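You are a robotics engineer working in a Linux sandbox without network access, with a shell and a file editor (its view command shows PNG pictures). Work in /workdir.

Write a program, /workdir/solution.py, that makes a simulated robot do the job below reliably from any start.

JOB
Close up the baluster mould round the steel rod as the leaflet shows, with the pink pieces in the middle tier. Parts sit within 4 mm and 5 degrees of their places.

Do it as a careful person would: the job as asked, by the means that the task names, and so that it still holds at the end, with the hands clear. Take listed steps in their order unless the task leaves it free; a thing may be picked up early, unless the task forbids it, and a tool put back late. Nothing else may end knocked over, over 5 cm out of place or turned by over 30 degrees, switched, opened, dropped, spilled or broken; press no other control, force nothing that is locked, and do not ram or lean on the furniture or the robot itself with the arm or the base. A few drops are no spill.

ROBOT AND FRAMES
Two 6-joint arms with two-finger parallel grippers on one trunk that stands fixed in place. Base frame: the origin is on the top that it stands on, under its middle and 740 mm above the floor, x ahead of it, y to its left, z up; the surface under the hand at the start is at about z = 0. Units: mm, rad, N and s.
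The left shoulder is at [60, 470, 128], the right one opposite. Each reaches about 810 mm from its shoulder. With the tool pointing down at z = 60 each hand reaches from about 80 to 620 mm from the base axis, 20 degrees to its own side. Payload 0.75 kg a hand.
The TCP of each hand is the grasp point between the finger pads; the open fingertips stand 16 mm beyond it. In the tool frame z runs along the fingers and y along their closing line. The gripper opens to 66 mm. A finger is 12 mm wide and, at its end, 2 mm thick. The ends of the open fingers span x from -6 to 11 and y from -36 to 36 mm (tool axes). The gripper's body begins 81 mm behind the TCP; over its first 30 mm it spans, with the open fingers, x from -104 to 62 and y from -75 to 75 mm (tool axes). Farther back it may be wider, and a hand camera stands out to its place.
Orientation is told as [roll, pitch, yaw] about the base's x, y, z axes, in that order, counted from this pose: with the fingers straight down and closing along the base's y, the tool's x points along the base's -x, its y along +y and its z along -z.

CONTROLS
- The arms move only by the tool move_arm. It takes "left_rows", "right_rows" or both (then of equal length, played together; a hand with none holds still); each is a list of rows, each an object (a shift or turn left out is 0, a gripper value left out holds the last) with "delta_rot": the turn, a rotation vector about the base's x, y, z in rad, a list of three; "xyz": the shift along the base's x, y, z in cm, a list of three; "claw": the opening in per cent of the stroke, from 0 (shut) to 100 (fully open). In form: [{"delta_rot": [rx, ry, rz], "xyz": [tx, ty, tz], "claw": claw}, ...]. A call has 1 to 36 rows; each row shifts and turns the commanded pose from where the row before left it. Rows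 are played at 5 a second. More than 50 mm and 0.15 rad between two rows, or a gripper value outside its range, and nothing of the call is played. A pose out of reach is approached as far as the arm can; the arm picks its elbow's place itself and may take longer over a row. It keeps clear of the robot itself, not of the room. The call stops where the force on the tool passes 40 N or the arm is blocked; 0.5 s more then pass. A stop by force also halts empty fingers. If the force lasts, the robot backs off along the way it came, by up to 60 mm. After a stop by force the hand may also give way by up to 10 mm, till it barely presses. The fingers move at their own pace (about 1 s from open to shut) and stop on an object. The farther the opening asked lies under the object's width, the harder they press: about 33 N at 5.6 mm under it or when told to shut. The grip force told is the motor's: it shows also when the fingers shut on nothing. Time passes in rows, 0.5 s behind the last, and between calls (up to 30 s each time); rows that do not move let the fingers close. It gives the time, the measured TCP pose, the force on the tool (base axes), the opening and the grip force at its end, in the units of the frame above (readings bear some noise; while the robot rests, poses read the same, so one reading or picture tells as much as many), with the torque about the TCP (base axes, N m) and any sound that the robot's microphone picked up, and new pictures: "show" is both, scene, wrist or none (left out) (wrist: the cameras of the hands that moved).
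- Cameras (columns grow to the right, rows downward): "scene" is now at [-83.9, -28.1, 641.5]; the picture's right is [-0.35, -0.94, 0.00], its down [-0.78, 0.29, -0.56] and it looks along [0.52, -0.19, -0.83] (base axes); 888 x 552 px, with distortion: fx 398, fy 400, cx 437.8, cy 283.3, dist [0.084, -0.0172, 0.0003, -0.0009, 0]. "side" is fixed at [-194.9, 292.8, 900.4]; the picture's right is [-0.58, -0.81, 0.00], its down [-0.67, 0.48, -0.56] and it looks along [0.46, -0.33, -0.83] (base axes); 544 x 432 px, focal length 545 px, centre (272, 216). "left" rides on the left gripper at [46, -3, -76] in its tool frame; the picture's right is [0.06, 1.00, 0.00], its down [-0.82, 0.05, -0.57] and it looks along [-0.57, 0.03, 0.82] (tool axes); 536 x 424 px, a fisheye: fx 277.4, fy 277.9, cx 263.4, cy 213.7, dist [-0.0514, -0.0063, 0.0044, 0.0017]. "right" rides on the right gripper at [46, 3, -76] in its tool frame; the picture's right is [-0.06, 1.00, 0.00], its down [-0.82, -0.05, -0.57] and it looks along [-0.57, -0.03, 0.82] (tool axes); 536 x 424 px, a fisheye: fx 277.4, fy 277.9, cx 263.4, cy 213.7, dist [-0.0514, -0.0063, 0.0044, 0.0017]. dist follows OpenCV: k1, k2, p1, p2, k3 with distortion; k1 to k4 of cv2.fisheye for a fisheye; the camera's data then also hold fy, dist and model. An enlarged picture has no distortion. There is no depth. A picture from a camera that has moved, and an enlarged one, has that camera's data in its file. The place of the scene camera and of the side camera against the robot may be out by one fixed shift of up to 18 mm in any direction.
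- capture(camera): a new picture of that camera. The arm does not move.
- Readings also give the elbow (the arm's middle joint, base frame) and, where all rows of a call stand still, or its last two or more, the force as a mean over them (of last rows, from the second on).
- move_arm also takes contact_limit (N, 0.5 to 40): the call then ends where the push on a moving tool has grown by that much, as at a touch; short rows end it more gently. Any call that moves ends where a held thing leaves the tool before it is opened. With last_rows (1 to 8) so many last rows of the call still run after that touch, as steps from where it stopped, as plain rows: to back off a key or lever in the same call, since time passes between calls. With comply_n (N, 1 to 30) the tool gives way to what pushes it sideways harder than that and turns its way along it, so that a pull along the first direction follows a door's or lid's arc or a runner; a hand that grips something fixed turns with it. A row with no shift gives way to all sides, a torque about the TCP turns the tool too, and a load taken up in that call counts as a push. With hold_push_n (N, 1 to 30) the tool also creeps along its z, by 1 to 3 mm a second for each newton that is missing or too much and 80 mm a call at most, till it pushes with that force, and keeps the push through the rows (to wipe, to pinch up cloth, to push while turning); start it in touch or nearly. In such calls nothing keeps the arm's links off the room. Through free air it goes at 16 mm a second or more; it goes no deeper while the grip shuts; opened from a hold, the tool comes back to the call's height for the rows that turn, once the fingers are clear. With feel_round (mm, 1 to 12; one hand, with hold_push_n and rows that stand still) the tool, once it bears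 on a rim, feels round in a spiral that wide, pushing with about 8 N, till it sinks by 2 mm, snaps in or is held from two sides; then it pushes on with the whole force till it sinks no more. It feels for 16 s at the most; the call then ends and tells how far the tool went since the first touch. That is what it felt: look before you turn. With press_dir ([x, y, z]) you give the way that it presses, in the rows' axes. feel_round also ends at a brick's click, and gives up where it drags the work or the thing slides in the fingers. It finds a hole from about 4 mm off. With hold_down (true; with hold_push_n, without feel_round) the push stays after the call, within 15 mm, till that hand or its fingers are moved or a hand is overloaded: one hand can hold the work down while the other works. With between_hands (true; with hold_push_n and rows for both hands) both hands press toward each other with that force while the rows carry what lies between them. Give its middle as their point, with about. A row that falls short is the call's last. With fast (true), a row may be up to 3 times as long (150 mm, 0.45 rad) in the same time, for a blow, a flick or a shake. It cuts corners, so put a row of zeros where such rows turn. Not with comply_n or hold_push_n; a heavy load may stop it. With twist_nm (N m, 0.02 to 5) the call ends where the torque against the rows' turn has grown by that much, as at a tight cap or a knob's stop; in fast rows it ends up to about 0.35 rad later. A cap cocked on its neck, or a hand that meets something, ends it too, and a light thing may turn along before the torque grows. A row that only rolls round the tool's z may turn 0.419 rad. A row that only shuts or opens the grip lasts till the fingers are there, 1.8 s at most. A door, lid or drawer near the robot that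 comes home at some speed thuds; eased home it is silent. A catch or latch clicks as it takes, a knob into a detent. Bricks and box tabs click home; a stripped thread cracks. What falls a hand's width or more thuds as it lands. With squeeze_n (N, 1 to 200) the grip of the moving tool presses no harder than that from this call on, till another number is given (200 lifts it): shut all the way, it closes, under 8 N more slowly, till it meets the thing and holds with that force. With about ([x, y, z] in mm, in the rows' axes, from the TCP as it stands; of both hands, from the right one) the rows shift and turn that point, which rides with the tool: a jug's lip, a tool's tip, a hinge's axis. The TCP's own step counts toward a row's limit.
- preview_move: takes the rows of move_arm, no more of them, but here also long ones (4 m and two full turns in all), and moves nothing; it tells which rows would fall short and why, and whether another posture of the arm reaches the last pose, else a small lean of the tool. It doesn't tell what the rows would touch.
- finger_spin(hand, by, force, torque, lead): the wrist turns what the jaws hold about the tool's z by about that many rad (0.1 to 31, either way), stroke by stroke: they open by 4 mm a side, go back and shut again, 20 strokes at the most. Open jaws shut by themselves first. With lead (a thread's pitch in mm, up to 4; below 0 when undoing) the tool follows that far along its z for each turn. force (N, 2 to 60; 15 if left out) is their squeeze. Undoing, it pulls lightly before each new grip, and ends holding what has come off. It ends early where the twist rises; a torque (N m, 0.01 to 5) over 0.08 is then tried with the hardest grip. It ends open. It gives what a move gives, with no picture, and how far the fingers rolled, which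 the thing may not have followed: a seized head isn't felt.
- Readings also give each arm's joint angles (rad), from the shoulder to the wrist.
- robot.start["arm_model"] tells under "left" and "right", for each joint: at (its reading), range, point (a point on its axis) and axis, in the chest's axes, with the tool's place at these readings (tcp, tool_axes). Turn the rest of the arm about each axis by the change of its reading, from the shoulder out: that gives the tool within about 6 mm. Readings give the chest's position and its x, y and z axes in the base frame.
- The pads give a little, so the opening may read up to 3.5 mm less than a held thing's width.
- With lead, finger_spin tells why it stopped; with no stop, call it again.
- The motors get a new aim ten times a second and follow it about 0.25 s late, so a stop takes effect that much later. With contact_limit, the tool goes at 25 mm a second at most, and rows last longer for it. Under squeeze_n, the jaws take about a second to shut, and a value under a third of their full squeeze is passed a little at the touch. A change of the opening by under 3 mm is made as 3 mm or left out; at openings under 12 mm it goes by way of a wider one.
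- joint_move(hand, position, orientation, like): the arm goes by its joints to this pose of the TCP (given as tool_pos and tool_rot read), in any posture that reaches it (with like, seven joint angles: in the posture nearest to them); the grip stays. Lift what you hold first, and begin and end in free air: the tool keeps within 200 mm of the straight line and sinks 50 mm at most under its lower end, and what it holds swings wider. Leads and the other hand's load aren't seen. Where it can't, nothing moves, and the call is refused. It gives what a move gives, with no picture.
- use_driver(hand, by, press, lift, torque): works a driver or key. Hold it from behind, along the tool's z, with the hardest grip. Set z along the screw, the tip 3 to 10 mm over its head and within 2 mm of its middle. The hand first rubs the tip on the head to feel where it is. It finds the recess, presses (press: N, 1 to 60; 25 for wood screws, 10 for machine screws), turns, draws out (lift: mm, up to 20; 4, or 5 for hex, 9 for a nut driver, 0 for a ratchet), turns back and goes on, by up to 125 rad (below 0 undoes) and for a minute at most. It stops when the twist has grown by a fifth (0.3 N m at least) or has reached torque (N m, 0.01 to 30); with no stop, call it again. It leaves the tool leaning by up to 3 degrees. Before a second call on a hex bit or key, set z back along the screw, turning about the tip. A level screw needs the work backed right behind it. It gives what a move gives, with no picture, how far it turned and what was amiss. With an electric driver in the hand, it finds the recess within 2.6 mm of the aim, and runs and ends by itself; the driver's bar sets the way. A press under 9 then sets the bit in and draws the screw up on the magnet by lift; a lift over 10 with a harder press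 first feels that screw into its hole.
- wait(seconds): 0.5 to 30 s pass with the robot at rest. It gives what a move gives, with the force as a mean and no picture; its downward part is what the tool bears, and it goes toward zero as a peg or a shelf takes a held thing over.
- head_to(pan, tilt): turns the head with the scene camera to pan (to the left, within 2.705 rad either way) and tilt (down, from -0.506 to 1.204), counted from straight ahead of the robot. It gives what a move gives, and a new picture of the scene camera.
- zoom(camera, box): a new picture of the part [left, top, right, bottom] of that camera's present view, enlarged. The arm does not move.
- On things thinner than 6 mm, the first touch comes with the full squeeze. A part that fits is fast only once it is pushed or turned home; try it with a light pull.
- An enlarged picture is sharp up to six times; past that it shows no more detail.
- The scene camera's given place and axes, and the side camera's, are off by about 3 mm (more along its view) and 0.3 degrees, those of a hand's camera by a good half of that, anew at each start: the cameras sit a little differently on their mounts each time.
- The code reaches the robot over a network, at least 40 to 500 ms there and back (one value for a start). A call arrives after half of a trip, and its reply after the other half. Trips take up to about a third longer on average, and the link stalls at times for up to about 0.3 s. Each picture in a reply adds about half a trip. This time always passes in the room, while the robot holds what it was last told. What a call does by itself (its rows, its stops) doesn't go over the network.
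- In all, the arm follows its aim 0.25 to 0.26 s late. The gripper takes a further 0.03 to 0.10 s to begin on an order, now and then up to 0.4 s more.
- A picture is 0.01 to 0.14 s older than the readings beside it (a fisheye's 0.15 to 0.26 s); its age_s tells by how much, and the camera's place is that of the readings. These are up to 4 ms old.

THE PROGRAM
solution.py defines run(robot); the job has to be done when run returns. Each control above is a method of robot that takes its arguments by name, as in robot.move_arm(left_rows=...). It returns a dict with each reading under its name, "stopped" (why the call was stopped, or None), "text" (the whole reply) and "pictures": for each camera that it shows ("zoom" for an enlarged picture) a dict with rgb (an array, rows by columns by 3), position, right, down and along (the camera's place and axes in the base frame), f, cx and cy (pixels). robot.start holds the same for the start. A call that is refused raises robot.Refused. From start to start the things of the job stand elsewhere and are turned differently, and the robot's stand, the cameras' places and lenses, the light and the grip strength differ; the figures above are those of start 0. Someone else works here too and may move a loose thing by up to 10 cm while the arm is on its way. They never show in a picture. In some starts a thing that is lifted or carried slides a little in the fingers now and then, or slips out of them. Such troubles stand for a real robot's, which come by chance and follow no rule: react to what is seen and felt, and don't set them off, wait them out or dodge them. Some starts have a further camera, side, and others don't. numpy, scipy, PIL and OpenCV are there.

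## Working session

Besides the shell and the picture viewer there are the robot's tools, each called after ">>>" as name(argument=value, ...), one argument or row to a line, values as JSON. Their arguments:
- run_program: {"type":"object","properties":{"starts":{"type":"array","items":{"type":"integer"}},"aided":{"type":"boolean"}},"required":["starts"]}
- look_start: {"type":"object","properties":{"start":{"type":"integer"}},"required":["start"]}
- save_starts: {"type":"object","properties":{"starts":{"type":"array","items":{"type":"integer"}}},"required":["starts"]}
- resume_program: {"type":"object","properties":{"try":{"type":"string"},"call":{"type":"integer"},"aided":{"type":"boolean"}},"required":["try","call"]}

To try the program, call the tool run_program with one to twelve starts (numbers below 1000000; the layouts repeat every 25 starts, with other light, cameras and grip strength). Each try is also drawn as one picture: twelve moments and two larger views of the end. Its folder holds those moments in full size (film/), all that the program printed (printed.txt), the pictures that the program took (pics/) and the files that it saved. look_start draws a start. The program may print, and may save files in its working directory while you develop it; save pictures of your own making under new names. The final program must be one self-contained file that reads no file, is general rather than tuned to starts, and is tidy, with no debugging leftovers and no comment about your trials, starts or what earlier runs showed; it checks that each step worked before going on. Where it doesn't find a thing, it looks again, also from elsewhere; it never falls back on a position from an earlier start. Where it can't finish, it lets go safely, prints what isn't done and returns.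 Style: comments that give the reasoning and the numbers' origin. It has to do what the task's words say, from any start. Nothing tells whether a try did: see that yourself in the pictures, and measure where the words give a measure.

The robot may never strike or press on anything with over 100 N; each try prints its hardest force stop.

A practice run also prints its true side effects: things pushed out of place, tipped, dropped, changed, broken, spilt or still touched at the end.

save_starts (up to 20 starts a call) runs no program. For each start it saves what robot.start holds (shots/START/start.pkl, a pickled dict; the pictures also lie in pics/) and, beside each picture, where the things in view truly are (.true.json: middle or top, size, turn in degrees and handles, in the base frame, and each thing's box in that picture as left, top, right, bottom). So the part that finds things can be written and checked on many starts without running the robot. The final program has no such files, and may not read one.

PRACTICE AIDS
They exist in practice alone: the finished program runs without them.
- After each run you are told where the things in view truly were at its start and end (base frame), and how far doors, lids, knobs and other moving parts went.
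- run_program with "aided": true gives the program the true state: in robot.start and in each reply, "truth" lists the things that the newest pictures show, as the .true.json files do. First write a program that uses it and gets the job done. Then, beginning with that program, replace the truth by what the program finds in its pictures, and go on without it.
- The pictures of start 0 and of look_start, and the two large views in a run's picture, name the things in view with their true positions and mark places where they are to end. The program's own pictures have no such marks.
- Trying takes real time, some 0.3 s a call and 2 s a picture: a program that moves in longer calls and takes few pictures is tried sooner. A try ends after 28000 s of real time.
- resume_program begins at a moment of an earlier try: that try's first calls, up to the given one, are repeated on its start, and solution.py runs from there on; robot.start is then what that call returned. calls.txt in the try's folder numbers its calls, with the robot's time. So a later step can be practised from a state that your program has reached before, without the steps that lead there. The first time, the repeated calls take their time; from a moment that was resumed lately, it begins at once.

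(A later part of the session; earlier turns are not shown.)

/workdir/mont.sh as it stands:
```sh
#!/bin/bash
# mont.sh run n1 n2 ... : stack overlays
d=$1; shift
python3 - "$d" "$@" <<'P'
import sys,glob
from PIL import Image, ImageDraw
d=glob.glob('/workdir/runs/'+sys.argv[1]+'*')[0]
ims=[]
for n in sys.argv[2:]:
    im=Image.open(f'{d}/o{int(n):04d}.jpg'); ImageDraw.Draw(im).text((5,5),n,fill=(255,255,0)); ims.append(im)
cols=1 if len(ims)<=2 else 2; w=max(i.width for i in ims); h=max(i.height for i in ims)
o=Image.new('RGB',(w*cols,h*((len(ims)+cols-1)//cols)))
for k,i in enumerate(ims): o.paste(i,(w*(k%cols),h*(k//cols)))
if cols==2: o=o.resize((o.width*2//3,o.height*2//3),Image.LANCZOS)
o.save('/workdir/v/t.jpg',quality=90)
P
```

>>> run_program(
  starts=[4,8,1,10],
)

```text
start 4: the program ran to its end; ended at 742 s after 356 calls; force stops 0; side effects: baluster piece1 is still touched; picture: runs/010_start4/film.png
truly, at the start (base frame, mm): steel rod middle [482.0, 307.0, 101.0], turned -88.0 degrees; white mould piece middle [157.0, 144.0, 25.0], turned -93.0 degrees; white mould piece middle [413.0, 364.0, 25.0], turned 89.0 degrees; blue frame middle [275.0, -183.0, 8.0], turned -15.0 degrees; pink mould piece middle [234.0, 323.0, 25.0], turned -101.0 degrees; pink mould piece middle [467.0, 159.0, 25.0], turned 101.0 degrees; blue frame middle [249.0, -396.0, 8.0], turned -161.0 degrees; white mould piece middle [289.0, 187.0, 25.0], turned -78.0 degrees; white mould piece middle [322.0, 360.0, 25.0], turned 79.0 degrees; green top plate middle [466.0, -203.0, 10.0], turned -93.0 degrees; pouring spout middle [473.0, -2.0, 19.0], turned -168.0 degrees; rod holder middle [482.0, 307.0, 18.0], turned -88.0 degrees; drying plaster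 roundel middle [680.0, 550.0, 13.0], turned -90.0 degrees; leaflet middle [646.0, 63.0, 133.0], turned -93.0 degrees
truly, at the end (base frame, mm): steel rod middle [314.0, -17.0, 118.0], turned -78.0 degrees; white mould piece middle [342.0, 0.0, 55.0], turned -90.0 degrees; white mould piece middle [250.0, -4.0, 181.0], turned 90.0 degrees; blue frame middle [320.0, 0.0, 80.0], turned -90.0 degrees; pink mould piece middle [342.0, 0.0, 105.0], turned -90.0 degrees; pink mould piece middle [298.0, 1.0, 105.0], turned 90.0 degrees; blue frame middle [319.0, 1.0, 130.0], turned 90.0 degrees; white mould piece middle [340.0, 0.0, 155.0], turned -90.0 degrees; white mould piece middle [299.0, 0.0, 55.0], turned 90.0 degrees; green top plate middle [466.0, -203.0, 10.0], turned -93.0 degrees; pouring spout middle [473.0, -2.0, 19.0], turned -168.0 degrees; leaflet middle [646.0, 63.0, 133.0], turned -93.0 degrees; rod holder middle [482.0, 307.0, 18.0], turned -88.0 degrees
left 3 calls 356 real 1308 cpu 70

start 8: the program crashed; ended at 144 s after 82 calls; force stops 4, the hardest at 50 N; side effects: none; picture: runs/010_start8/film.png
truly, at the start (base frame, mm): steel rod middle [471.0, 232.0, 101.0], turned -84.0 degrees; white mould piece middle [204.0, 191.0, 25.0], turned -113.0 degrees; white mould piece middle [408.0, 412.0, 25.0], turned 84.0 degrees; blue frame middle [134.0, -58.0, 8.0], turned -85.0 degrees; pink mould piece middle [230.0, 382.0, 25.0], turned -93.0 degrees; pink mould piece middle [442.0, 122.0, 25.0], turned 111.0 degrees; blue frame middle [196.0, -329.0, 8.0], turned 49.0 degrees; white mould piece middle [306.0, 241.0, 25.0], turned -82.0 degrees; white mould piece middle [315.0, 426.0, 25.0], turned 79.0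 degrees; green top plate middle [492.0, -169.0, 10.0], turned -101.0 degrees; pouring spout middle [454.0, -388.0, 19.0], turned -28.0 degrees; rod holder middle [471.0, 232.0, 18.0], turned -84.0 degrees; leaflet middle [656.0, 157.0, 133.0], turned -91.0 degrees
truly, at the end (base frame, mm): steel rod middle [320.0, 50.0, 105.0], turned -124.0 degrees; white mould piece middle [474.0, 65.0, 25.0], turned -95.0 degrees; white mould piece middle [408.0, 412.0, 25.0], turned 84.0 degrees; blue frame middle [134.0, -58.0, 8.0], turned -85.0 degrees; pink mould piece middle [230.0, 382.0, 25.0], turned -93.0 degrees; pink mould piece middle [506.0, 145.0, 25.0], turned 123.0 degrees; blue frame middle [196.0, -329.0, 8.0], turned 49.0 degrees; white mould piece middle [306.0, 241.0, 25.0], turned -82.0 degrees; white mould piece middle [315.0, 426.0, 25.0], turned 79.0 degrees; green top plate middle [492.0, -169.0, 10.0], turned -101.0 degrees; pouring spout middle [454.0, -388.0, 19.0], turned -28.0 degrees; rod holder middle [467.0, 232.0, 18.0], turned -83.0 degrees; leaflet middle [656.0, 157.0, 133.0], turned -91.0 degrees

    try: old(self)
         ~~~^^^^^^
  File "solution.py", line 1490, in carry_out
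    self.hover()
    ~~~~~~~~~~^^
  File "solution.py", line 1452, in hover
    self.arm.move(self.hand(self.seat(), above), 1.8, pace=12, point=self.foot())
    ~~~~~~~~~~~~~^^^^^^^^^^^^^^^^^^^^^^^^^^^^^^^^^^^^^^^^^^^^^^^^^^^^^^^^^^^^^^^^
  File "solution.py", line 1538, in <lambda>
    old=getattr(cls,name); setattr(cls,name,lambda self,*a,**k: f(old,self,*a,**k))
                                                                ~^^^^^^^^^^^^^^^^^
  File "solution.py", line 1607, in _
    n=_N[0]; r=old(self,true,*a,**k); log('  move',r,_N[0]-n,np.round(self.miss(true,k.get('point',(0,0,16))),1)); return r
               ~~~^^^^^^^^^^^^^^^^^^
  File "solution.py", line 882, in move
    if not self.follow(self.line(true, pace), gap):
           ~~~~~~~~~~~^^^^^^^^^^^^^^^^^^^^^^^^^^^^
  File "solution.py", line 849, in follow
    done = self.play(commands, gap, **options)
  File "solution.py", line 832, in play
    raise Dropped("the part left the fingers")
<run_path>.Dropped: the part left the fingers

During handling of the above exception, another exception occurred:

Traceback (most recent call last):
  File "solution.py", line 1632, in run
    try: _run(robot)
         ~~~~^^^^^^^
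  File "solution.py", line 1512, in run
    job.do(job.steps_left[0])
    ~~~~~~^^^^^^^^^^^^^^^^^^^
  File "solution.py", line 1538, in <lambda>
    old=getattr(cls,name); setattr(cls,name,lambda self,*a,**k: f(old,self,*a,**k))
                                                                ~^^^^^^^^^^^^^^^^^
  File "solution.py", line 1580, in _
    def _(old,self,step): checkpoint(self); old(self,step)
                                            ~~~^^^^^^^^^^^
  File "solution.py", line 1411, in do
    self.recover(plan)
    ~~~~~~~~~~~~^^^^^^
  File "solution.py", line 1393, in recover
    self.release(arm)
    ~~~~~~~~~~~~^^^^^
  File "solution.py", line 1377, in release
    arm.relax()
    ~~~~~~~~~^^
  File "solution.py", line 900, in relax
    self.play([self.q + self.friction.lead(0)] * 2)
    ~~~~~~~~~^^^^^^^^^^^^^^^^^^^^^^^^^^^^^^^^^^^^^^
  File "solution.py", line 832, in play
    raise Dropped("the part left the fingers")
<run_path>.Dropped: the part left the fingers

start 1: the program crashed; ended at 328 s after 283 calls; force stops 1, the hardest at 40 N; side effects: none; picture: runs/010_start1/film.png
truly, at the start (base frame, mm): steel rod middle [531.0, 145.0, 101.0], turned -71.0 degrees; white mould piece middle [168.0, 84.0, 25.0], turned -98.0 degrees; white mould piece middle [422.0, 208.0, 25.0], turned 91.0 degrees; blue frame middle [96.0, -181.0, 8.0], turned 99.0 degrees; pink mould piece middle [255.0, 258.0, 25.0], turned -73.0 degrees; pink mould piece middle [372.0, 75.0, 25.0], turned 127.0 degrees; blue frame middle [320.0, -508.0, 8.0], turned 53.0 degrees; white mould piece middle [245.0, 80.0, 25.0], turned -87.0 degrees; white mould piece middle [341.0, 251.0, 25.0], turned 94.0 degrees; green top plate middle [469.0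, -285.0, 10.0], turned -94.0 degrees; pouring spout middle [554.0, -529.0, 19.0], turned -34.0 degrees; rod holder middle [531.0, 145.0, 18.0], turned -71.0 degrees; leaflet middle [647.0, -154.0, 133.0], turned -88.0 degrees
truly, at the end (base frame, mm): steel rod middle [320.0, -100.0, 105.0], turned -86.0 degrees; white mould piece middle [343.0, -99.0, 55.0], turned -90.0 degrees; white mould piece middle [422.0, 208.0, 25.0], turned 91.0 degrees; blue frame middle [96.0, -181.0, 8.0], turned 99.0 degrees; pink mould piece middle [245.0, 260.0, 25.0], turned -83.0 degrees; pink mould piece middle [372.0, 75.0, 25.0], turned 127.0 degrees; blue frame middle [320.0, -508.0, 8.0], turned 53.0 degrees; white mould piece middle [245.0, 80.0, 25.0], turned -87.0 degrees; white mould piece middle [315.0, 347.0, 25.0], turned 43.0 degrees; green top plate middle [469.0, -285.0, 10.0], turned -94.0 degrees; pouring spout middle [554.0, -529.0, 19.0], turned -34.0 degrees; rod holder middle [529.0, 145.0, 18.0], turned -71.0 degrees
                                                                                                                                                    ~~~^^^^^^^^^^^
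  File "solution.py", line 1363, in pick
    self.sight_loose(arm, part, False)
    ~~~~~~~~~~~~~~~~^^^^^^^^^^^^^^^^^^
  File "solution.py", line 1538, in <lambda>
    old=getattr(cls,name); setattr(cls,name,lambda self,*a,**k: f(old,self,*a,**k))
                                                                ~^^^^^^^^^^^^^^^^^
  File "solution.py", line 1588, in _sight
    try: return old(self,arm,part,*a,**k)
                ~~~^^^^^^^^^^^^^^^^^^^^^^
  File "solution.py", line 1314, in sight_loose
    raise Setback(f"the {part.name} isn't where it was")
<run_path>.Setback: the white half isn't where it was

During handling of the above exception, another exception occurred:

Traceback (most recent call last):
  File "solution.py", line 1632, in run
    try: _run(robot)
         ~~~~^^^^^^^
  File "solution.py", line 1512, in run
    job.do(job.steps_left[0])
    ~~~~~~^^^^^^^^^^^^^^^^^^^
  File "solution.py", line 1538, in <lambda>
    old=getattr(cls,name); setattr(cls,name,lambda self,*a,**k: f(old,self,*a,**k))
                                                                ~^^^^^^^^^^^^^^^^^
  File "solution.py", line 1580, in _
    def _(old,self,step): checkpoint(self); old(self,step)
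                                            ~~~^^^^^^^^^^^
  File "solution.py", line 1411, in do
    self.recover(plan)
    ~~~~~~~~~~~~^^^^^^
  File "solution.py", line 1395, in recover
    self.park(arm)
    ~~~~~~~~~^^^^^
  File "solution.py", line 1354, in park
    self.travel(arm, PARKED)
    ~~~~~~~~~~~^^^^^^^^^^^^^
  File "solution.py", line 1538, in <lambda>
    old=getattr(cls,name); setattr(cls,name,lambda self,*a,**k: f(old,self,*a,**k))
                                                                ~^^^^^^^^^^^^^^^^^
  File "solution.py", line 1616, in _
    old(self,arm,goal,*a,**k); log('  travel',arm.side,'miss',dd(arm.chain.forward(goal),arm.read)[:3],'q',np.round(arm.q,2).tolist())
    ~~~^^^^^^^^^^^^^^^^^^^^^^
  File "solution.py", line 1350, in travel
    raise Setback(f"the {arm.side} arm met something on its way")
<run_path>.Setback: the left arm met something on its way

start 10: the program crashed; ended at 244 s after 134 calls; force stops 0; side effects: none; picture: runs/010_start10/film.png
truly, at the start (base frame, mm): steel rod middle [439.0, 188.0, 101.0], turned -91.0 degrees; white mould piece middle [133.0, 75.0, 25.0], turned -88.0 degrees; white mould piece middle [359.0, 273.0, 25.0], turned 98.0 degrees; blue frame middle [86.0, -218.0, 8.0], turned 79.0 degrees; pink mould piece middle [150.0, 246.0, 25.0], turned -106.0 degrees; pink mould piece middle [421.0, 67.0, 25.0], turned 71.0 degrees; blue frame middle [546.0, -417.0, 8.0], turned -66.0 degrees; white mould piece middle [239.0, 145.0, 25.0], turned -99.0 degrees; white mould piece middle [260.0, 313.0, 25.0], turned 87.0 degrees; green top plate middle [384.0, -251.0, 10.0], turned -85.0 degrees; pouring spout middle [347.0, -506.0, 19.0], turned -47.0 degrees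; rod holder middle [439.0, 188.0, 18.0], turned -91.0 degrees; leaflet middle [600.0, -54.0, 133.0], turned -88.0 degrees
truly, at the end (base frame, mm): steel rod middle [273.0, -52.0, 105.0], turned -89.0 degrees; white mould piece middle [132.0, 71.0, 25.0], turned -83.0 degrees; white mould piece middle [293.0, -50.0, 55.0], turned -90.0 degrees; blue frame middle [86.0, -218.0, 8.0], turned 79.0 degrees; pink mould piece middle [150.0, 246.0, 25.0], turned -106.0 degrees; pink mould piece middle [421.0, 67.0, 25.0], turned 71.0 degrees; blue frame middle [546.0, -417.0, 8.0], turned -66.0 degrees; white mould piece middle [239.0, 145.0, 25.0], turned -99.0 degrees; white mould piece middle [157.0, -28.0, 22.0], turned 97.0 degrees; green top plate middle [384.0, -251.0, 10.0], turned -85.0 degrees; pouring spout middle [347.0, -506.0, 19.0], turned -47.0 degrees; rod holder middle [438.0, 188.0, 18.0], turned -91.0 degrees; leaflet middle [600.0, -54.0, 133.0], turned -88.0 degrees

    try: old(self)
         ~~~^^^^^^
  File "solution.py", line 1490, in carry_out
    self.hover()
    ~~~~~~~~~~^^
  File "solution.py", line 1452, in hover
    self.arm.move(self.hand(self.seat(), above), 1.8, pace=12, point=self.foot())
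    ~~~~~~~~~~~~~^^^^^^^^^^^^^^^^^^^^^^^^^^^^^^^^^^^^^^^^^^^^^^^^^^^^^^^^^^^^^^^^
  File "solution.py", line 1538, in <lambda>
    old=getattr(cls,name); setattr(cls,name,lambda self,*a,**k: f(old,self,*a,**k))
                                                                ~^^^^^^^^^^^^^^^^^
  File "solution.py", line 1607, in _
    n=_N[0]; r=old(self,true,*a,**k); log('  move',r,_N[0]-n,np.round(self.miss(true,k.get('point',(0,0,16))),1)); return r
               ~~~^^^^^^^^^^^^^^^^^^
  File "solution.py", line 882, in move
    if not self.follow(self.line(true, pace), gap):
           ~~~~~~~~~~~^^^^^^^^^^^^^^^^^^^^^^^^^^^^
  File "solution.py", line 849, in follow
    done = self.play(commands, gap, **options)
  File "solution.py", line 832, in play
    raise Dropped("the part left the fingers")
<run_path>.Dropped: the part left the fingers

During handling of the above exception, another exception occurred:

Traceback (most recent call last):
  File "solution.py", line 1632, in run
    try: _run(robot)
         ~~~~^^^^^^^
  File "solution.py", line 1512, in run
    job.do(job.steps_left[0])
    ~~~~~~^^^^^^^^^^^^^^^^^^^
  File "solution.py", line 1538, in <lambda>
    old=getattr(cls,name); setattr(cls,name,lambda self,*a,**k: f(old,self,*a,**k))
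                                                                ~^^^^^^^^^^^^^^^^^
  File "solution.py", line 1580, in _
    def _(old,self,step): checkpoint(self); old(self,step)
                                            ~~~^^^^^^^^^^^
  File "solution.py", line 1411, in do
    self.recover(plan)
    ~~~~~~~~~~~~^^^^^^
  File "solution.py", line 1393, in recover
    self.release(arm)
    ~~~~~~~~~~~~^^^^^
  File "solution.py", line 1377, in release
    arm.relax()
    ~~~~~~~~~^^
  File "solution.py", line 900, in relax
    self.play([self.q + self.friction.lead(0)] * 2)
    ~~~~~~~~~^^^^^^^^^^^^^^^^^^^^^^^^^^^^^^^^^^^^^^
  File "solution.py", line 832, in play
    raise Dropped("the part left the fingers")
<run_path>.Dropped: the part left the fingers
```

```bash
cd /workdir; cut -c1-200 runs/010_start4/log.txt | grep -v STOCK | sed -n 1,75p
```

```text
[17 t7] PICK rod left lean40d cost1.6 [478.6 295.1   6.1] r[ 0.  -0.2 62.5] entry (0, 0, 58)
[18 t26]   travel left miss [-2.1  1.2 -6.1] q [-0.02, 0.76, 0.94, -0.64, 1.79, 1.99]
[20 t27]   see x3 0.4s m0.81 81/173 72/185 90/142 87/186 dh [ -7.7 -12.3  -5.3   3.2  -0.3   0. ] off[13.1 31.2 46.8  2.5  2.7  0.1] moved[0.5 0.2 0. ]
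[22 t31]   move False 2 [3.5 0.7]
[24 t32]   see x1 0.1s m0.82 77/175 76/185 90/135 90/172 dh [-0.6  0.2 -0.4  0.   0.  -0.4] off[ 8.5 17.9 21.2 -0.   0.5 -0.4] moved[-0.1 -0.1  0. ]
[25 t35]   move True 1 [0.6 0.3]
[27 t36]   see x1 0.1s m0.82 78/150 79/185 89/118 91/147 dh [-0.3  0.1 -0.2 -0.1 -0.1 -0.3] off[-0.1 -0.4  0.2 -0.1 -0.2 -0.6] moved[0. 0. 0.]
[28 t39]   grip 6.9 30.2
[29 t42]   move True 1 [1.9 0.1]
[31 t43]   see x3 0.4s m0.75 83/175 72/205 dh [ 2.4  0.3  1.6  1.7 -1.   0. ] in[-0.6  0.8  3.  -0.1 -1.7 -0.5]
[31 t43] PLACE rod
[32 t49]   travel left miss [ 1.1 -0.3  2.2] q [-0.8, 0.63, 1.1, -0.76, 1.24, 1.5]
[34 t50]   see x4 0.8s m0.87 91/170 89/204 87/210 dh [-3.4 -2.7 -3.4 -2.7 -1.1  0.9] in[-1.6  0.6 -2.7 -0.1 -0.3  0.4] OFF[ 2.1 -5.4 62.6][-1.9 -2.2  0.1]
[35 t54]   move True 1 [0.7 0.3]
[37 t55]   see x1 0.1s m0.88 90/171 90/201 91/269 dh [ 0.5  2.   0.8 -0.2  0.3 -0.3] in[-0.1  0.9 -1.2 -0.  -0.1  0.1] OFF[ 0.1  0.4 26.1][-0.2 -0.1 -0. ]
[38 t61]   wrig 1.5 aim [ 0.  0. 18.] got [-0.8  0.9 14.2] [-0.  -0.1 -0.1] F [-10.   8.  -6.]
[39 t66]   wrig 0.9 aim [ 0.4 -0.4 -2.5] got [ 0.3 -2.3  1.5] [-0.7  0.   0.6] F [-5.  7.  2.]
[41 t67]   see x1 0.1s m0.85 89/139 82/174 89/307 dh [ 0.7  0.   0.   0.1  0.4 -0.5] in[-0.   0.5  0.3 -0.6  0.9 -0.4] OFF[-0.3 -0.  -0.1][0.6 0.5 0.4]
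[43 t70]   grip 16.0 0.0
[44 t73]   move True 1 [1.7 0.5]
[45 t73] PLACED rod [ 0.2  0.  -0.8] [-0.1 -0.3  0.4]
[46 t81]   travel left miss [0.4 0.4 6.1] q [-0.01, -0.16, 1.56, 0.01, 1.72, -0.01]
[46 t81] PICK white half right lean34u cost2.4 [132.3 132.6  -0.4] r[  0.1  -0.  -92.4] entry (0, 48, 38)
[47 t89]   travel right miss [ -3.6  -6.5 -14.4] q [1.29, 0.64, 1.28, 0.33, 0.76, 2.75]
[49 t90]   see x5 0.8s m0.79 74/389 82/358 85/211 0/0 dh [ -2.3 -12.1   3.3   1.9   2.   -2.5] off[  0.1 -59.6  51.4  -1.1   2.5  -1.8] moved[-0. -0.  0.]
[50 t94]   move True 1 [1.6 0.4]
[52 t95]   see x1 0.1s m0.84 86/334 84/252 88/209 0/0 dh [ 0.4 -0.4 -0.   0.2  0.1  0.1] off[  3.7 -16.8  27.5  -0.1  -0.1   0.1] moved[-0. -0. -0.]
[53 t98]   move True 1 [1.1 0.5]
[55 t99]   see x1 0.1s m0.82 81/349 83/175 91/125 0/0 dh [ 0.5 -0.   0.  -0.1  0.  -0. ] off[ 0.2 -0.3 -0.7 -0.4  0.1 -0.4] moved[-0.  0. -0.]
[56 t101]   grip 22.5 29.6
[58 t106]   move True 2 [2.8 0.2]
[60 t107]   see x3 0.6s m0.79 79/318 86/204 dh [-1.2  0.1 -0.1  0.2  0.2  0.2] in[ 2.2  0.3 -0.1  0.1 -0.5  4.5]
[60 t107] PLACE far half of tier 1
[61 t117]   travel right miss [ 4.9 -1.3  4. ] q [0.78, 0.81, 0.91, 0.49, 1.17, 2.12]
[63 t118]   see x4 1.0s m0.85 77/316 95/248 89/145 dh [ 1.9 -0.7  2.2  0.8 -1.1 -0.1] in[ 1.8  0.2 -0.2  0.1 -0.6  4.6] OFF[56.7 -1.1 43.8][ 1.  -2.  -0.8]
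[64 t122]   move True 1 [1.5 0.6]
[66 t123]   see x1 0.1s m0.84 77/317 94/240 89/109 dh [ 0.7  0.4 -0.5 -0.4  0.1 -0.5] in[ 2.   0.4 -0.7  0.1 -0.6  4.6] OFF[ 2.2  1.8 12.9][-0.4 -0.5 -0.9]
[67 t129]   wrig 2.0 aim [-0.  0.  5.] got [-2.1 -0.5  3.9] [-0.1 -0.1  0. ] F [-1.  0. -3.]
[68 t134]   wrig 2.0 aim [ 1.1  0.2 -0.6] got [-0.1  0.7  0.5] [ 0.1  0.  -0.1] F [-1.  0. -3.]
[69 t139]   wrig 1.2 aim [ 1.1 -0.1 -2.5] got [0.3 1.2 0.6] [ 0.3 -0.1 -0.1] F [ 1.  2. -2.]
[71 t140]   see x1 0.1s m0.84 78/317 94/240 89/125 dh [ 0.4 -0.3  0.3 -0.1 -0.2 -0.2] in[ 2.   0.2 -0.1  0.4 -0.3  4.3] OFF[0.7 0.6 0.3][-0.1  0.   0. ]
[73 t144]   grip 31.3 0.1
[74 t147]   move True 1 [7.2 1. ]
[75 t147] PLACED far half of tier 1 [ 1.   0.7 -0.1] [-0. -0.  0.]
[76 t154]   travel right miss [ 1.2  2.7 -1.6] q [-0.01, -0.16, 1.58, 0.03, 1.7, -0.03]
[76 t154] PICK white half left lean34u cost2.7 [339.5 344.3   0.1] r[-0.   0.1 79.3] entry (0, 48, 38)
[77 t159]   travel left miss [-2.9  1.5  0.9] q [0.21, 0.01, 2.08, -0.61, 1.29, -0.91]
[79 t160]   see x5 0.9s m0.83 71/363 92/424 87/232 84/373 dh [ 1.6  2.9  1.9  0.8  2.3 -0.4] off[-1.4 45.9 65.5  2.1  2.7 -0.4] moved[0.3 0.2 0. ]
[80 t163]   move True 1 [2.3 0.7]
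[82 t164]   see x1 0.1s m0.86 72/330 92/392 88/190 96/360 dh [-0.4 -0.8  0.3 -0.3 -0.1 -0.4] off[-0.6 18.3 28.8  0.2  0.   0.1] moved[ 0.1  0.  -0. ]
[85 t171]   move False 3 [4.6 1.2]
[87 t172]   see x1 0.2s m0.88 82/351 93/348 84/143 95/318 dh [-0.2 -0.4 -0.1 -0.3 -0.2 -0.2] off[ 1.2  0.1  4.3 -0.2 -1.4 -0.2] moved[-0. -0. -0.]
[89 t176]   move True 2 [0.4 0.1]
[90 t177]   grip 22.3 29.6
[91 t180]   move True 1 [1.1 0.4]
[93 t181]   see x1 0.1s m0.86 79/256 97/297 dh [ 1.   0.7 -0.6  0.2  0.2  0.4] in[ 0.9 -1.8  0.5  0.3 -0.1  3.9]
[93 t181] PLACE near half of tier 1
[94 t189]   travel left miss [ -0.4   1.7 -14.3] q [-1.16, 0.41, 1.61, -0.17, 0.57, -2.66]
[96 t190]   see x4 1.1s m0.82 80/256 93/192 77/123 91/99 68/52 dh [ 1.4 -5.6  3.3 -2.  -2.3  0.2] in[ 0.8 -1.8  0.2  0.3  0.   3.9] OFF[-45.9  -3.   27.6][ 1.3 -1.  -0.1] n[-0.1 -0. ]
[98 t196]   move True 2 [1.4 0.3]
[100 t197]   see x1 0.2s m0.81 81/256 85/191 82/90 83/87 81/39 dh [-0.3  0.6 -0.4  0.3  0.  -0.1] in[ 1.2 -2.   0.6  0.1 -0.   3.9] OFF[-1.9  1.6 11.8][ 0.1 -0.1 -0. ] n[-0. -0.]
[101 t203]   wrig 2.0 aim [ 0. -0.  5.] got [0.1 0.6 3.4] [ 0.2 -0.1 -0. ] F [-4.  2. -2.]
[102 t208]   wrig 1.2 aim [-0.  -0.3 -2.5] got [ 0.7 -0.8  0.1] [-0.3 -0.5  0.2] F [ 0. -1.  1.]
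[104 t209]   see x1 0.2s m0.82 79/256 87/191 86/107 85/113 79/48 dh [-0.5 -0.2  0.7  0.5 -0.1  0.1] in[ 1.  -1.9  0.7 -0.3  0.   3.8] OFF[-0.1 -0.3  0.5][ 0.2 -0.1  0.3] n[ 0.1 -0. ]
[106 t212]   grip 31.1 0.1
[107 t215]   move True 1 [5.7 0.5]
[108 t215] PLACED near half of tier 1 [ 0.6 -0.3 -0.2] [ 0.  -0.1  0.2]
[109 t223]   travel left miss [ 2.1 -8.  -1.4] q [0.01, -0.17, 1.59, -0.05, 1.68, 0.05]
[109 t223] PICK frame right lean24u cost0.9 [ 272.5 -194.6    0.2] r[  0.2   0.  -14.5] entry (0, 0, np.float64(160.0))
[110 t228]   travel right miss [-3.9  0.8 -3.1] q [0.59, 0.64, 1.3, 0.23, 1.51, 0.75]
[112 t229]   see x5 0.6s m0.91 91/298 92/547 96/101 0/0 dh [-2.4  5.4 -4.2 -0.1 -0.8  0.5] off[23.2 -1.6 61.4 -0.8 -1.2  0.7] moved[ 0. -0.  0.]
[113 t232]   move True 1 [2.2 0.2]
[115 t233]   see x1 0.1s m0.89 90/278 93/547 85/56 0/0 dh [ 0.5 -0.2 -0.4  0.1 -0.  -0.3] off[11.8 -4.8 30.1  0.1  0.2 -0.4] moved[-0.  0.  0.]
[117 t237]   move True 2 [1.  0.3]
[119 t238]   see x1 0.1s m0.88 88/261 92/547 89/15 0/0 dh [-0.  -0.4 -0.1  0.  -0.  -0.3] off[ 0.6 -1.2 -0.3  0.  -0.1 -0.5] moved[-0.  0. -0.]
```

```bash
cd /workdir && cut -c1-210 runs/010_start4/log.txt | grep -v STOCK | sed -n '76,$p' | grep -E "PICK|PLACE|PRINT|wrig|grip|m0.[0-6]" | grep -v "grip .* 0\.[0-9]$" | cut -c1-170; tail -22 runs/010_start4/log.txt | cut -c1-220
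```

```text
[120 t241]   grip 21.0 30.5
[123 t244] PLACE lower frame
[140 t281]   wrig 2.0 aim [0. 0. 6.] got [-0.1 -0.5  6.3] [ 0.1  0.  -0.1] F [-4. -6. -2.]
[141 t286]   wrig 2.0 aim [0.1 0.3 1.8] got [ 0.1 -0.9  0. ] [-0.2  0.  -0.2] F [8. 8. 2.]
[142 t291]   wrig 1.2 aim [-0.4  0.5 -2.5] got [0.8 0.7 0.2] [ 0.2 -0.3 -0.2] F [-2. -4. -0.]
[148 t299] PLACED lower frame [ 1.9  0.4 -0.2] [ 0.  -0.  -0.2]
[149 t306] PICK pink half left lean33u cost2.2 [209.4 314.8  -0.4] r[   0.1    0.  -101.2] entry (0, 48, 38)
[161 t327]   grip 18.9 30.3
[164 t331] PLACE far half of tier 2
[188 t374]   wrig 2.0 aim [-0. -0.  5.] got [-14.6  -4.3   3.5] [ 0.1  0.4 -1.8] F [ 2.  2. -2.]
[189 t379]   wrig 1.2 aim [ 1.2  1.9 -2.5] got [-15.7  -7.4   3.4] [-0.5 -0.2 -2.3] F [ 2. -4.  5.]
[192 t387]   wrig 1.4 aim [-0.5  0.3 -2.5] got [-16.7 -11.3   3.9] [-0.8  0.1 -2.5] F [  6. -13.   8.]
[204 t409]   wrig 2.6 aim [-0. -0.  5.] got [-2.1 -1.3  3.6] [ 0.1 -0.  -0.6] F [ 0. -1. -1.]
[205 t414]   wrig 2.6 aim [ 1.   0.6 -0.9] got [-1.2 -1.8  3.4] [-0.4 -0.1 -0.7] F [-7. 11. -3.]
[206 t419]   wrig 1.6 aim [ 1.1  1.9 -2.5] got [-0.1 -1.9  3.3] [-0.8 -0.4 -0.8] F [ 10. -16.  11.]
[209 t426]   wrig 1.7 aim [-0.8  0.4 -2.5] got [-3.4 -1.7  3.6] [-0.4  0.  -0.7] F [ 0. -1.  2.]
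[217 t440]   wrig 3.2 aim [-0. -0.  5.] got [ 0.  -1.9  4.2] [-0.3 -0.1 -0. ] F [ 1.  0. -2.]
[218 t445]   wrig 3.2 aim [-0.   0.9 -0.3] got [-2.  -0.6  4.3] [-0.5 -0.  -0.5] F [-4. 10. -6.]
[219 t450]   wrig 3.2 aim [ 1.   1.2 -0.2] got [ 0.  -3.1  3.9] [-0.9 -0.1 -0.2] F [-6. 13. -5.]
[222 t457]   wrig 2.1 aim [-0.8  0.6 -2.5] got [ 0.4 -3.9  3.5] [-0.8 -0.4 -0.4] F [ 5. -9.  5.]
[230 t474]   wrig 3.8 aim [-0. -0.  5.] got [-0.4  1.8  5.2] [ 0.1 -0.  -0.2] F [-3.  9. -8.]
[231 t479]   wrig 3.8 aim [ 0.2 -0.9  0.7] got [-0.5 -1.8  0.8] [-0.1 -0.  -0.4] F [  6. -14.   5.]
[232 t484]   wrig 2.3 aim [-0.4  0.6 -2.5] got [-0.9  2.1  0.1] [-0.2 -0.2 -0.6] F [ 2. -4. -3.]
[238 t492] PLACED far half of tier 2 [0.2 1.  0. ] [ 0.1  0.2 -1.5]
[238 t492] PICK pink half left lean33u cost3.2 [485.2 151.7  -0.1] r[ -0.1   0.  101.6] entry (0, 48, 38)
[251 t517]   grip 18.9 30.0
[254 t520] PLACE near half of tier 2
[262 t544]   wrig 2.0 aim [-0. -0.  5.] got [-0.7 -0.  -0. ] [0.2 0.4 0.1] F [ 1. -3. -1.]
[263 t549]   wrig 1.2 aim [-0.4 -0.5 -2.5] got [-1.6 -1.  -0.3] [-0.3  0.  -0. ] F [ 1.  1. -1.]
[269 t558] PLACED near half of tier 2 [-0.2 -0.5 -0.2] [ 0.  -0.1 -0.1]
[270 t566] PICK frame right lean24u cost1.1 [ 246.9 -407.8    0.1] r[-0.   0.1 19. ] entry (0, 0, np.float64(110.0))
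[282 t585]   grip 21.0 29.8
[285 t588] PLACE upper frame
[300 t627]   wrig 2.0 aim [ 0. -0.  6.] got [-2.3 -1.2  2.3] [-0.6  0.4  0.1] F [-5. -6. -6.]
[301 t632]   wrig 1.2 aim [ 0.8  0.6 -2.5] got [-0.3  0.4 -0. ] [ 0.2 -0.2  0. ] F [4. 6. 2.]
[307 t639] PLACED upper frame [0.8 0.1 0. ] [-0.   0.  -0.3]
[308 t646] PICK white half left lean34u cost2.2 [264.6 170.7  -0.1] r[  0.    0.  -77.7] entry (0, 48, 38)
[320 t668]   grip 22.5 30.3
[323 t671] PLACE far half of tier 3
[332 t693]   wrig 2.0 aim [ 0. -0.  5.] got [-1.1  1.1  0.8] [0.2 0.6 0.1] F [ 9. -9. -2.]
[333 t698]   wrig 1.2 aim [ 0.8 -0.6 -2.5] got [-1.   0.9  0. ] [-0.1  0.2  0.1] F [-0.  2. -3.]
[339 t706] PLACED far half of tier 3 [-1.4  0.5 -0.3] [-0.  -0.  -0.2]
[339 t706] PICK white half left lean34u cost2.8 [431.  351.6  -0.1] r[-0.1  0.  89.4] entry (0, 48, 38)
[352 t729]   grip 22.5 30.1
[355 t733] PLACE near half of tier 3
[356 t742] PRINT left 3 calls 356 real 1308 cpu 70
[326 t678]   see x4 1.5s m0.82 75/316 88/245 83/99 89/199 0/0 0/0 dh [ 2.1 -2.6 -1.7  0.4 -0.2  1.7] in[-0.9  2.4 -0.1 -2.   0.9 -3.3] OFF[ 47.8 -10.   24.6][-0.7  1.1 -1.4] n[ 0. -0.]
[329 t686]   move False 3 [4.1 0.3]
[331 t687]   see x1 0.3s m0.83 75/316 88/256 80/147 89/360 88/30 89/21 dh [-0.   0.3  0.4 -0.1 -0.1 -0.4] in[-0.7  2.6 -0.1 -2.   1.2 -3.4] OFF[ 2.3 -0.2 11.9][-0.2  0.3 -0.2] n[-1.5  0.1]
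[332 t693]   wrig 2.0 aim [ 0. -0.  5.] got [-1.1  1.1  0.8] [0.2 0.6 0.1] F [ 9. -9. -2.]
[333 t698]   wrig 1.2 aim [ 0.8 -0.6 -2.5] got [-1.   0.9  0. ] [-0.1  0.2  0.1] F [-0.  2. -3.]
[335 t699]   see x1 0.3s m0.81 75/317 87/254 78/155 89/333 73/32 87/20 dh [-0.6  0.1 -0.1 -0.1 -0.2 -0.2] in[-0.3  2.3 -0.2 -2.1  0.9 -3.3] OFF[-0.7 -0.5 -0.1][ 0.  -0.3 -0.1] n[0.2 1. ]
[337 t703]   grip 31.3 0.0
[338 t706]   move True 1 [1.6 0.4]
[339 t706] PLACED far half of tier 3 [-1.4  0.5 -0.3] [-0.  -0.  -0.2]
[339 t706] PICK white half left lean34u cost2.8 [431.  351.6  -0.1] r[-0.1  0.  89.4] entry (0, 48, 38)
[340 t712]   travel left miss [-1.6 -0.8  5.6] q [0.17, 0.16, 1.9, -0.67, 1.17, -1.07]
[342 t714]   see x5 1.1s m0.78 70/371 82/441 88/180 0/0 dh [-3.8  3.7  0.9  0.3  2.  -0.9] off[-12.7  43.8  69.1   1.1  -0.   -0. ] moved[0. 0. 0.]
[344 t719]   move True 2 [1.2 0.3]
[346 t720]   see x1 0.2s m0.82 81/333 83/385 88/170 0/0 dh [ 0.5 -1.1  0.9 -0.1  0.1 -0.4] off[-2.8 17.7 27.6  0.1 -0.1 -0.7] moved[-0.  -0.1 -0. ]
[349 t726]   move False 3 [1.6 0.3]
[351 t727]   see x1 0.2s m0.80 79/345 81/335 87/163 0/0 dh [-0.2 -0.8  0.6  0.  -0.1 -0.2] off[-0.9 -0.6 -0.3  0.1 -0.1 -0. ] moved[-0. -0. -0.]
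[352 t729]   grip 22.5 30.1
[353 t732]   move True 1 [4.6 0.6]
[355 t733]   see x3 0.9s m0.82 81/257 88/294 dh [ 0.5  0.4 -0.2  0.2  0.1  0.3] in[ 0.7 -1.9 -0.3 -0.2 -0.1  4.2]
[355 t733] PLACE near half of tier 3
[356 t742]   travel left miss [ -3.5  -3.  -15.1] q [-1.16, 0.32, 1.4, -0.13, 0.87, -2.73]
[356 t742] PRINT left 3 calls 356 real 1308 cpu 70
```

```bash
cd /workdir && for s in 8 10; do echo == $s; grep -v STOCK runs/010_start$s/log.txt | grep -B16 "left the fingers" | grep '^\[' | cut -c1-230; done; grep -h SOUND runs/010*/log.txt; grep -v "^left" runs/010_start8/printed.txt | head -8 | cut -c1-300
```

```text
== 8
[61 t99]   grip 22.7 23.4
[62 t101]   move True 1 [3. 1.]
[64 t102]   see x1 0.1s m0.85 84/317 90/330 dh [-0.3 -0.2  0.1 -0.1  0.2  0.1] in[-0.2 -1.3  0.8  0.8  0.   1.3]
[64 t102] PLACE far half of tier 1
[67 t114]   travel left miss [-144.6  109.5  181.2] q [-0.68, 0.12, 1.33, -0.58, 1.63, 3.22]
[69 t115]   see x4 0.9s m0.84 88/311 90/310 79/363 dh [ 0.7 -2.3  1.  -0.2  0.1  0. ] in[-0.1 -2.9  1.2  1.   0.1  1.4] OFF[-116.7  105.2  230.9][11.2 30.7 27.2]
[72 t133] PRINT left arm stopped: stopped in row 12 (left hand): the force on the tool passed its limit at 49 N (the readings are from after the stop); the commanded pose is now the measured one
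[72 t133]   move False 3 [45.2 11. ]
[74 t134]   see x4 1.0s m0.81 88/209 78/238 82/303 dh [-0.3  1.9  0.5  1.5 -0.5  0. ] in[-0.  -2.8  0.4  3.6 -4.3  3.8] OFF[-3.9 52.8  7. ][ 2.6 -8.  -4.1]
[75 t136] PRINT left arm stopped: stopped in row 3 (left hand): the force on the tool passed its limit at 44 N (the readings are from after the stop); the commanded pose is now the measured one
[75 t136]   move False 1 [41.5 19.5]
[77 t137]   see x4 0.9s m0.82 83/192 85/264 85/232 dh [ 0.1  0.6 -0.7  0.1 -0.1  0.2] in[ 4.1 -3.7  5.6  6.8 -6.5 -1.9] OFF[23.7 43.4  8.6][  1.3 -13.4  -3.1]
[78 t139] PRINT left arm stopped: stopped in row 3 (left hand): the force on the tool passed its limit at 48 N (the readings are from after the stop); the commanded pose is now the measured one
[78 t139]   move False 1 [62.  24.1]
[80 t140]   see x4 0.9s m0.78 73/239 87/269 81/224 dh [ 0.1  0.4 -0.1  0.5 -0.   0.2] in[ 5.5 -9.3  3.4 27.4 -4.  -0.7] OFF[42.7 27.7  7.7][ -0.1  -2.  -10.3]
[81 t143] PRINT left arm stopped: stopped in row 4 (left hand): the held thing left the tool; the commanded pose is now the measured one
[81 t143] PRINT far half of tier 1: the part left the fingers
== 10
[113 t204] PLACED far half of tier 1 [0.6 0.  0.3] [0.  0.  0.2]
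[113 t204] PICK white half left lean34u cost2.6 [291.9 312.1   0.4] r[ 0.1 -0.1 86.5] entry (0, 48, 38)
[114 t212]   travel left miss [-0.9 -1.3  3.8] q [-0.05, -0.36, 2.37, -0.61, 1.08, -1.21]
[116 t213]   see x5 0.9s m0.75 64/378 86/406 75/388 81/62 dh [ 3.5 -0.8  1.9 -0.3 -3.1  0.6] off[-2.5 39.  68.4 -0.9 -4.1  1.6] moved[0.1 0.1 0. ]
[117 t216]   move True 1 [2.1 0.5]
[119 t217]   see x1 0.1s m0.80 75/326 81/362 87/315 85/8 dh [ 0.2  0.5 -0.8  0.8  0.4  0.7] off[-4.  18.4 25.9  0.7  0.4  1.1] moved[-0. -0. -0.]
[121 t221]   move True 2 [1.5 0.4]
[123 t222]   see x1 0.1s m0.86 80/277 86/312 97/259 0/0 dh [ 0.6  1.9 -0.9  0.6  0.   0.4] off[ 0.1  2.7 -1.9  0.9  0.1  0.7] moved[-0.1 -0.1 -0. ]
[124 t224]   move True 1 [1.  0.2]
[125 t225]   grip 21.4 31.6
[127 t230]   move True 2 [5.4 1.5]
[129 t230]   see x3 0.6s m0.79 78/318 85/279 dh [-1.  -2.6  1.5 -1.  -0.1 -0.6] in[ 0.3  2.5 -0.7 -0.1  0.   2.6]
[129 t230] PLACE near half of tier 1
[130 t238]   travel left miss [ -1.    3.  -20.7] q [-1.32, 0.54, 1.43, -0.08, 0.7, -2.78]
[132 t239]   see x4 1.1s m0.80 77/318 87/188 82/150 89/38 76/85 dh [-7.7  1.1 -6.2  1.1  3.6 -1.5] in[ 0.4  2.7 -0.6  0.   0.3  2.6] OFF[-60.2   7.5   9.7][ 4.6  3.9 -2.5] n[-0.2  0. ]
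[133 t243] PRINT left arm stopped: stopped in row 7 (left hand): the held thing left the tool; the commanded pose is now the measured one
[133 t243] PRINT near half of tier 1: the part left the fingers
far half of tier 1: the part left the fingers
Traceback (most recent call last):
  File "solution.py", line 1408, in do
    Fitting(self, plan, step).carry_out()
    ~~~~~~~~~~~~~~~~~~~~~~~~~~~~~~~~~~~^^
  File "solution.py", line 1538, in <lambda>
    old=getattr(cls,name); setattr(cls,name,lambda self,*a,**k: f(old,self,*a,**k))
                                                                ~^^^^^^^^^^^^^^^^^
```

```bash
cd /workdir && grep -v STOCK runs/010_start4/log.txt | awk -F'[][ ]' '$2>=123 && $2<=206' | grep -v "^.*wrig" | cut -c1-225 | sed 's/  */ /g' | grep -vE "off\[|grip"; ./mont.sh 010_start4 167 177 187 191
```

```text
[123 t244] see x1 0.1s m0.89 90/254 92/530 dh [-0.6 0.4 0.4 0.3 0.4 0.2] in[ 0.5 -0.6 -0.3 0.2 0.2 -0.4]
[123 t244] PLACE lower frame
[124 t252] travel right miss [ 2.3 3. -4.3] q [0.88, 0.42, 1.07, 0.24, 1.41, 2.39]
[126 t252] see x4 1.2s m0.80 90/255 86/504 81/174 86/120 57/133 0/0 75/142 dh [-1.8 -2.9 2.3 0.2 1. 1.6] in[ 2.1 0.4 0.2 -0.4 -0.3 -0.2] OFF[ -4.1 0.5 156.2][-1.1 1.7 2.3] n[0.1 0.1] n[0.2 1.2]
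[129 t259] move True 3 [2.2 0.8]
[132 t266] move False 3 [2.1 0.5]
[134 t267] see x4 1.3s m0.83 89/254 87/496 81/106 83/201 81/71 86/259 71/77 dh [ 1.9 -1.9 0.1 -0.2 -0.3 -1.4] in[ 2.2 0.3 -0.5 -0.2 0.2 -0.1] OFF[ 4.8 -1. 16. ][-0.2 -0.5 -1.7] n[-0.1 -0. ] n[-0.2 -1.1]
[137 t274] move False 3 [1.9 0.2]
[139 t275] see x1 0.2s m0.81 84/254 86/498 81/111 85/194 72/110 93/215 61/136 dh [-0.3 0.4 0.3 -0.1 -0.8 -0.1] in[ 2.2 -0.2 -0.1 0.6 0.1 -0.1] OFF[-0.4 -1.3 14.2][-0.2 0. -0.3] n[0.1 0.1] n[ 0.2 -0. ]
[144 t292] see x1 0.2s m0.77 83/211 86/441 66/82 77/198 71/88 81/171 63/43 dh [ 1.2 -0.5 -0.3 0.2 0.8 -0. ] in[ 2.1 0.6 -0.4 0.1 0.1 -0.2] OFF[0.7 0.4 0.4][ 0.3 -0. -0.2] n[ 0.1 -0.9] n[0.6 0.2]
[147 t299] move True 1 [1.2 0.3]
[148 t299] PLACED lower frame [ 1.9 0.4 -0.2] [ 0. -0. -0.2]
[149 t306] travel right miss [1.9 4.3 3.5] q [-0.01, -0.18, 1.58, 0.03, 1.68, -0.03]
[149 t306] PICK pink half left lean33u cost2.2 [209.4 314.8 -0.4] r[ 0.1 0. -101.2] entry (0, 48, 38)
[150 t312] travel left miss [-2.9 -1.6 1.6] q [0.02, -0.13, 2.21, -0.59, 1.29, -1.14]
[153 t316] move True 1 [1.7 0.6]
[158 t324] move True 3 [1.2 0.4]
[162 t330] move True 1 [5.4 1.2]
[164 t331] see x3 0.6s m0.80 77/243 88/297 dh [ 0.9 0.3 -0.4 0.5 -0. 0.3] in[ 2.1 -3.7 5.1 25.5 13.7 -0.6]
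[164 t331] PLACE far half of tier 2
[165 t338] travel left miss [ -0.5 1.6 -31. ] q [-0.97, 0.67, 1.04, 0.12, 0.95, -2.46]
[167 t339] see x4 1.3s m0.85 76/244 89/169 97/145 89/282 71/23 dh [ 3.3 -6.1 4.3 -1.8 -1.6 1. ] in[ 2. -3.1 3.8 25.1 13.5 -0.5] OFF[49.8 -2.5 12.4][2.2 0.6 0.2] n[-0.2 -0.1]
[170 t347] move False 3 [12.6 1.1]
[172 t348] see x1 0.2s m0.84 76/244 89/157 88/128 87/363 93/3 dh [-0.2 -0.9 0.7 -0.1 -0.2 -0.4] in[ 2.1 -3.4 4.8 25.1 14.5 -0. ] OFF[12.5 4.2 10.1][-0.3 -0.3 -0.1] n[-0. -0.]
[175 t353] move False 3 [5.6 0.7]
[177 t354] see x1 0.2s m0.83 75/243 91/157 83/114 90/334 65/6 dh [-0. 0.1 0. 0.1 -0.1 0.1] in[ 2. -3.4 4.7 25.1 14.4 -0.1] OFF[ 6.5 2.3 13.7][ 0.2 -0.2 0.9] n[0.1 0. ]
[180 t360] move False 3 [4.4 0.7]
[182 t361] see x1 0.2s m0.81 75/244 87/159 86/105 87/307 47/7 dh [-0.1 -0.5 -0.6 0.2 -0.1 0. ] in[ 2.1 -3.4 4.8 25.1 14.5 -0.1] OFF[-1.2 -3.9 14.8][-0.7 0. 0.1] n[-0. 0.]
[185 t367] move False 3 [10.2 1.2]
[187 t368] see x1 0.2s m0.79 77/232 84/158 83/110 86/295 26/6 dh [-0.5 0.4 -0.3 -0.1 -0.2 0.1] in[ 1.8 -3.5 4.3 25. 14.4 -0.3] OFF[-8.7 -4.4 12.6][-0.1 0.2 -0.9] n[ 0. -0.]
[191 t380] see x4 1.6s m0.70 71/210 77/211 48/141 85/268 53/3 dh [-0. 0.1 0.4 -0.2 0.2 -0.1] in[ 2.9 -3.8 5.3 24.6 18.9 0.6] OFF[-15.1 -9.1 3.2][-4.8 -0.1 -4.1] n[-0.7 -0.9]
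[194 t388] see x4 1.7s m0.72 76/208 82/205 53/151 83/285 32/6 dh [ 0.4 0. 0.7 0. -0.2 0.2] in[ 4. -4.2 6.5 24.2 23.5 1.5] OFF[-15.7 -14.3 3.6][-5. -0.3 -4.2] n[ 0.1 -0. ]
[197 t396] move False 3 [8.6 1.4]
[199 t397] see x1 0.3s m0.76 77/225 83/138 70/147 80/345 75/25 dh [ 0.8 0.5 0.4 0.1 -0.1 0. ] in[ 3.8 -4.2 6.5 24.2 24. 1.6] OFF[-3.5 -0.6 7.9][ 0.4 0.7 -1.1] n[-0. -0.]
[201 t401] move True 2 [1. 0.6]
[203 t402] see x4 1.5s m0.76 73/226 79/148 76/140 79/358 77/25 dh [-0. -0. 0.1 -0.1 -0. 0. ] in[ 3.9 -3.8 6.7 24.1 23.8 1.5] OFF[ 0.6 -0.3 13.6][ 0.2 -0. -0.6] n[0. 0.]
```

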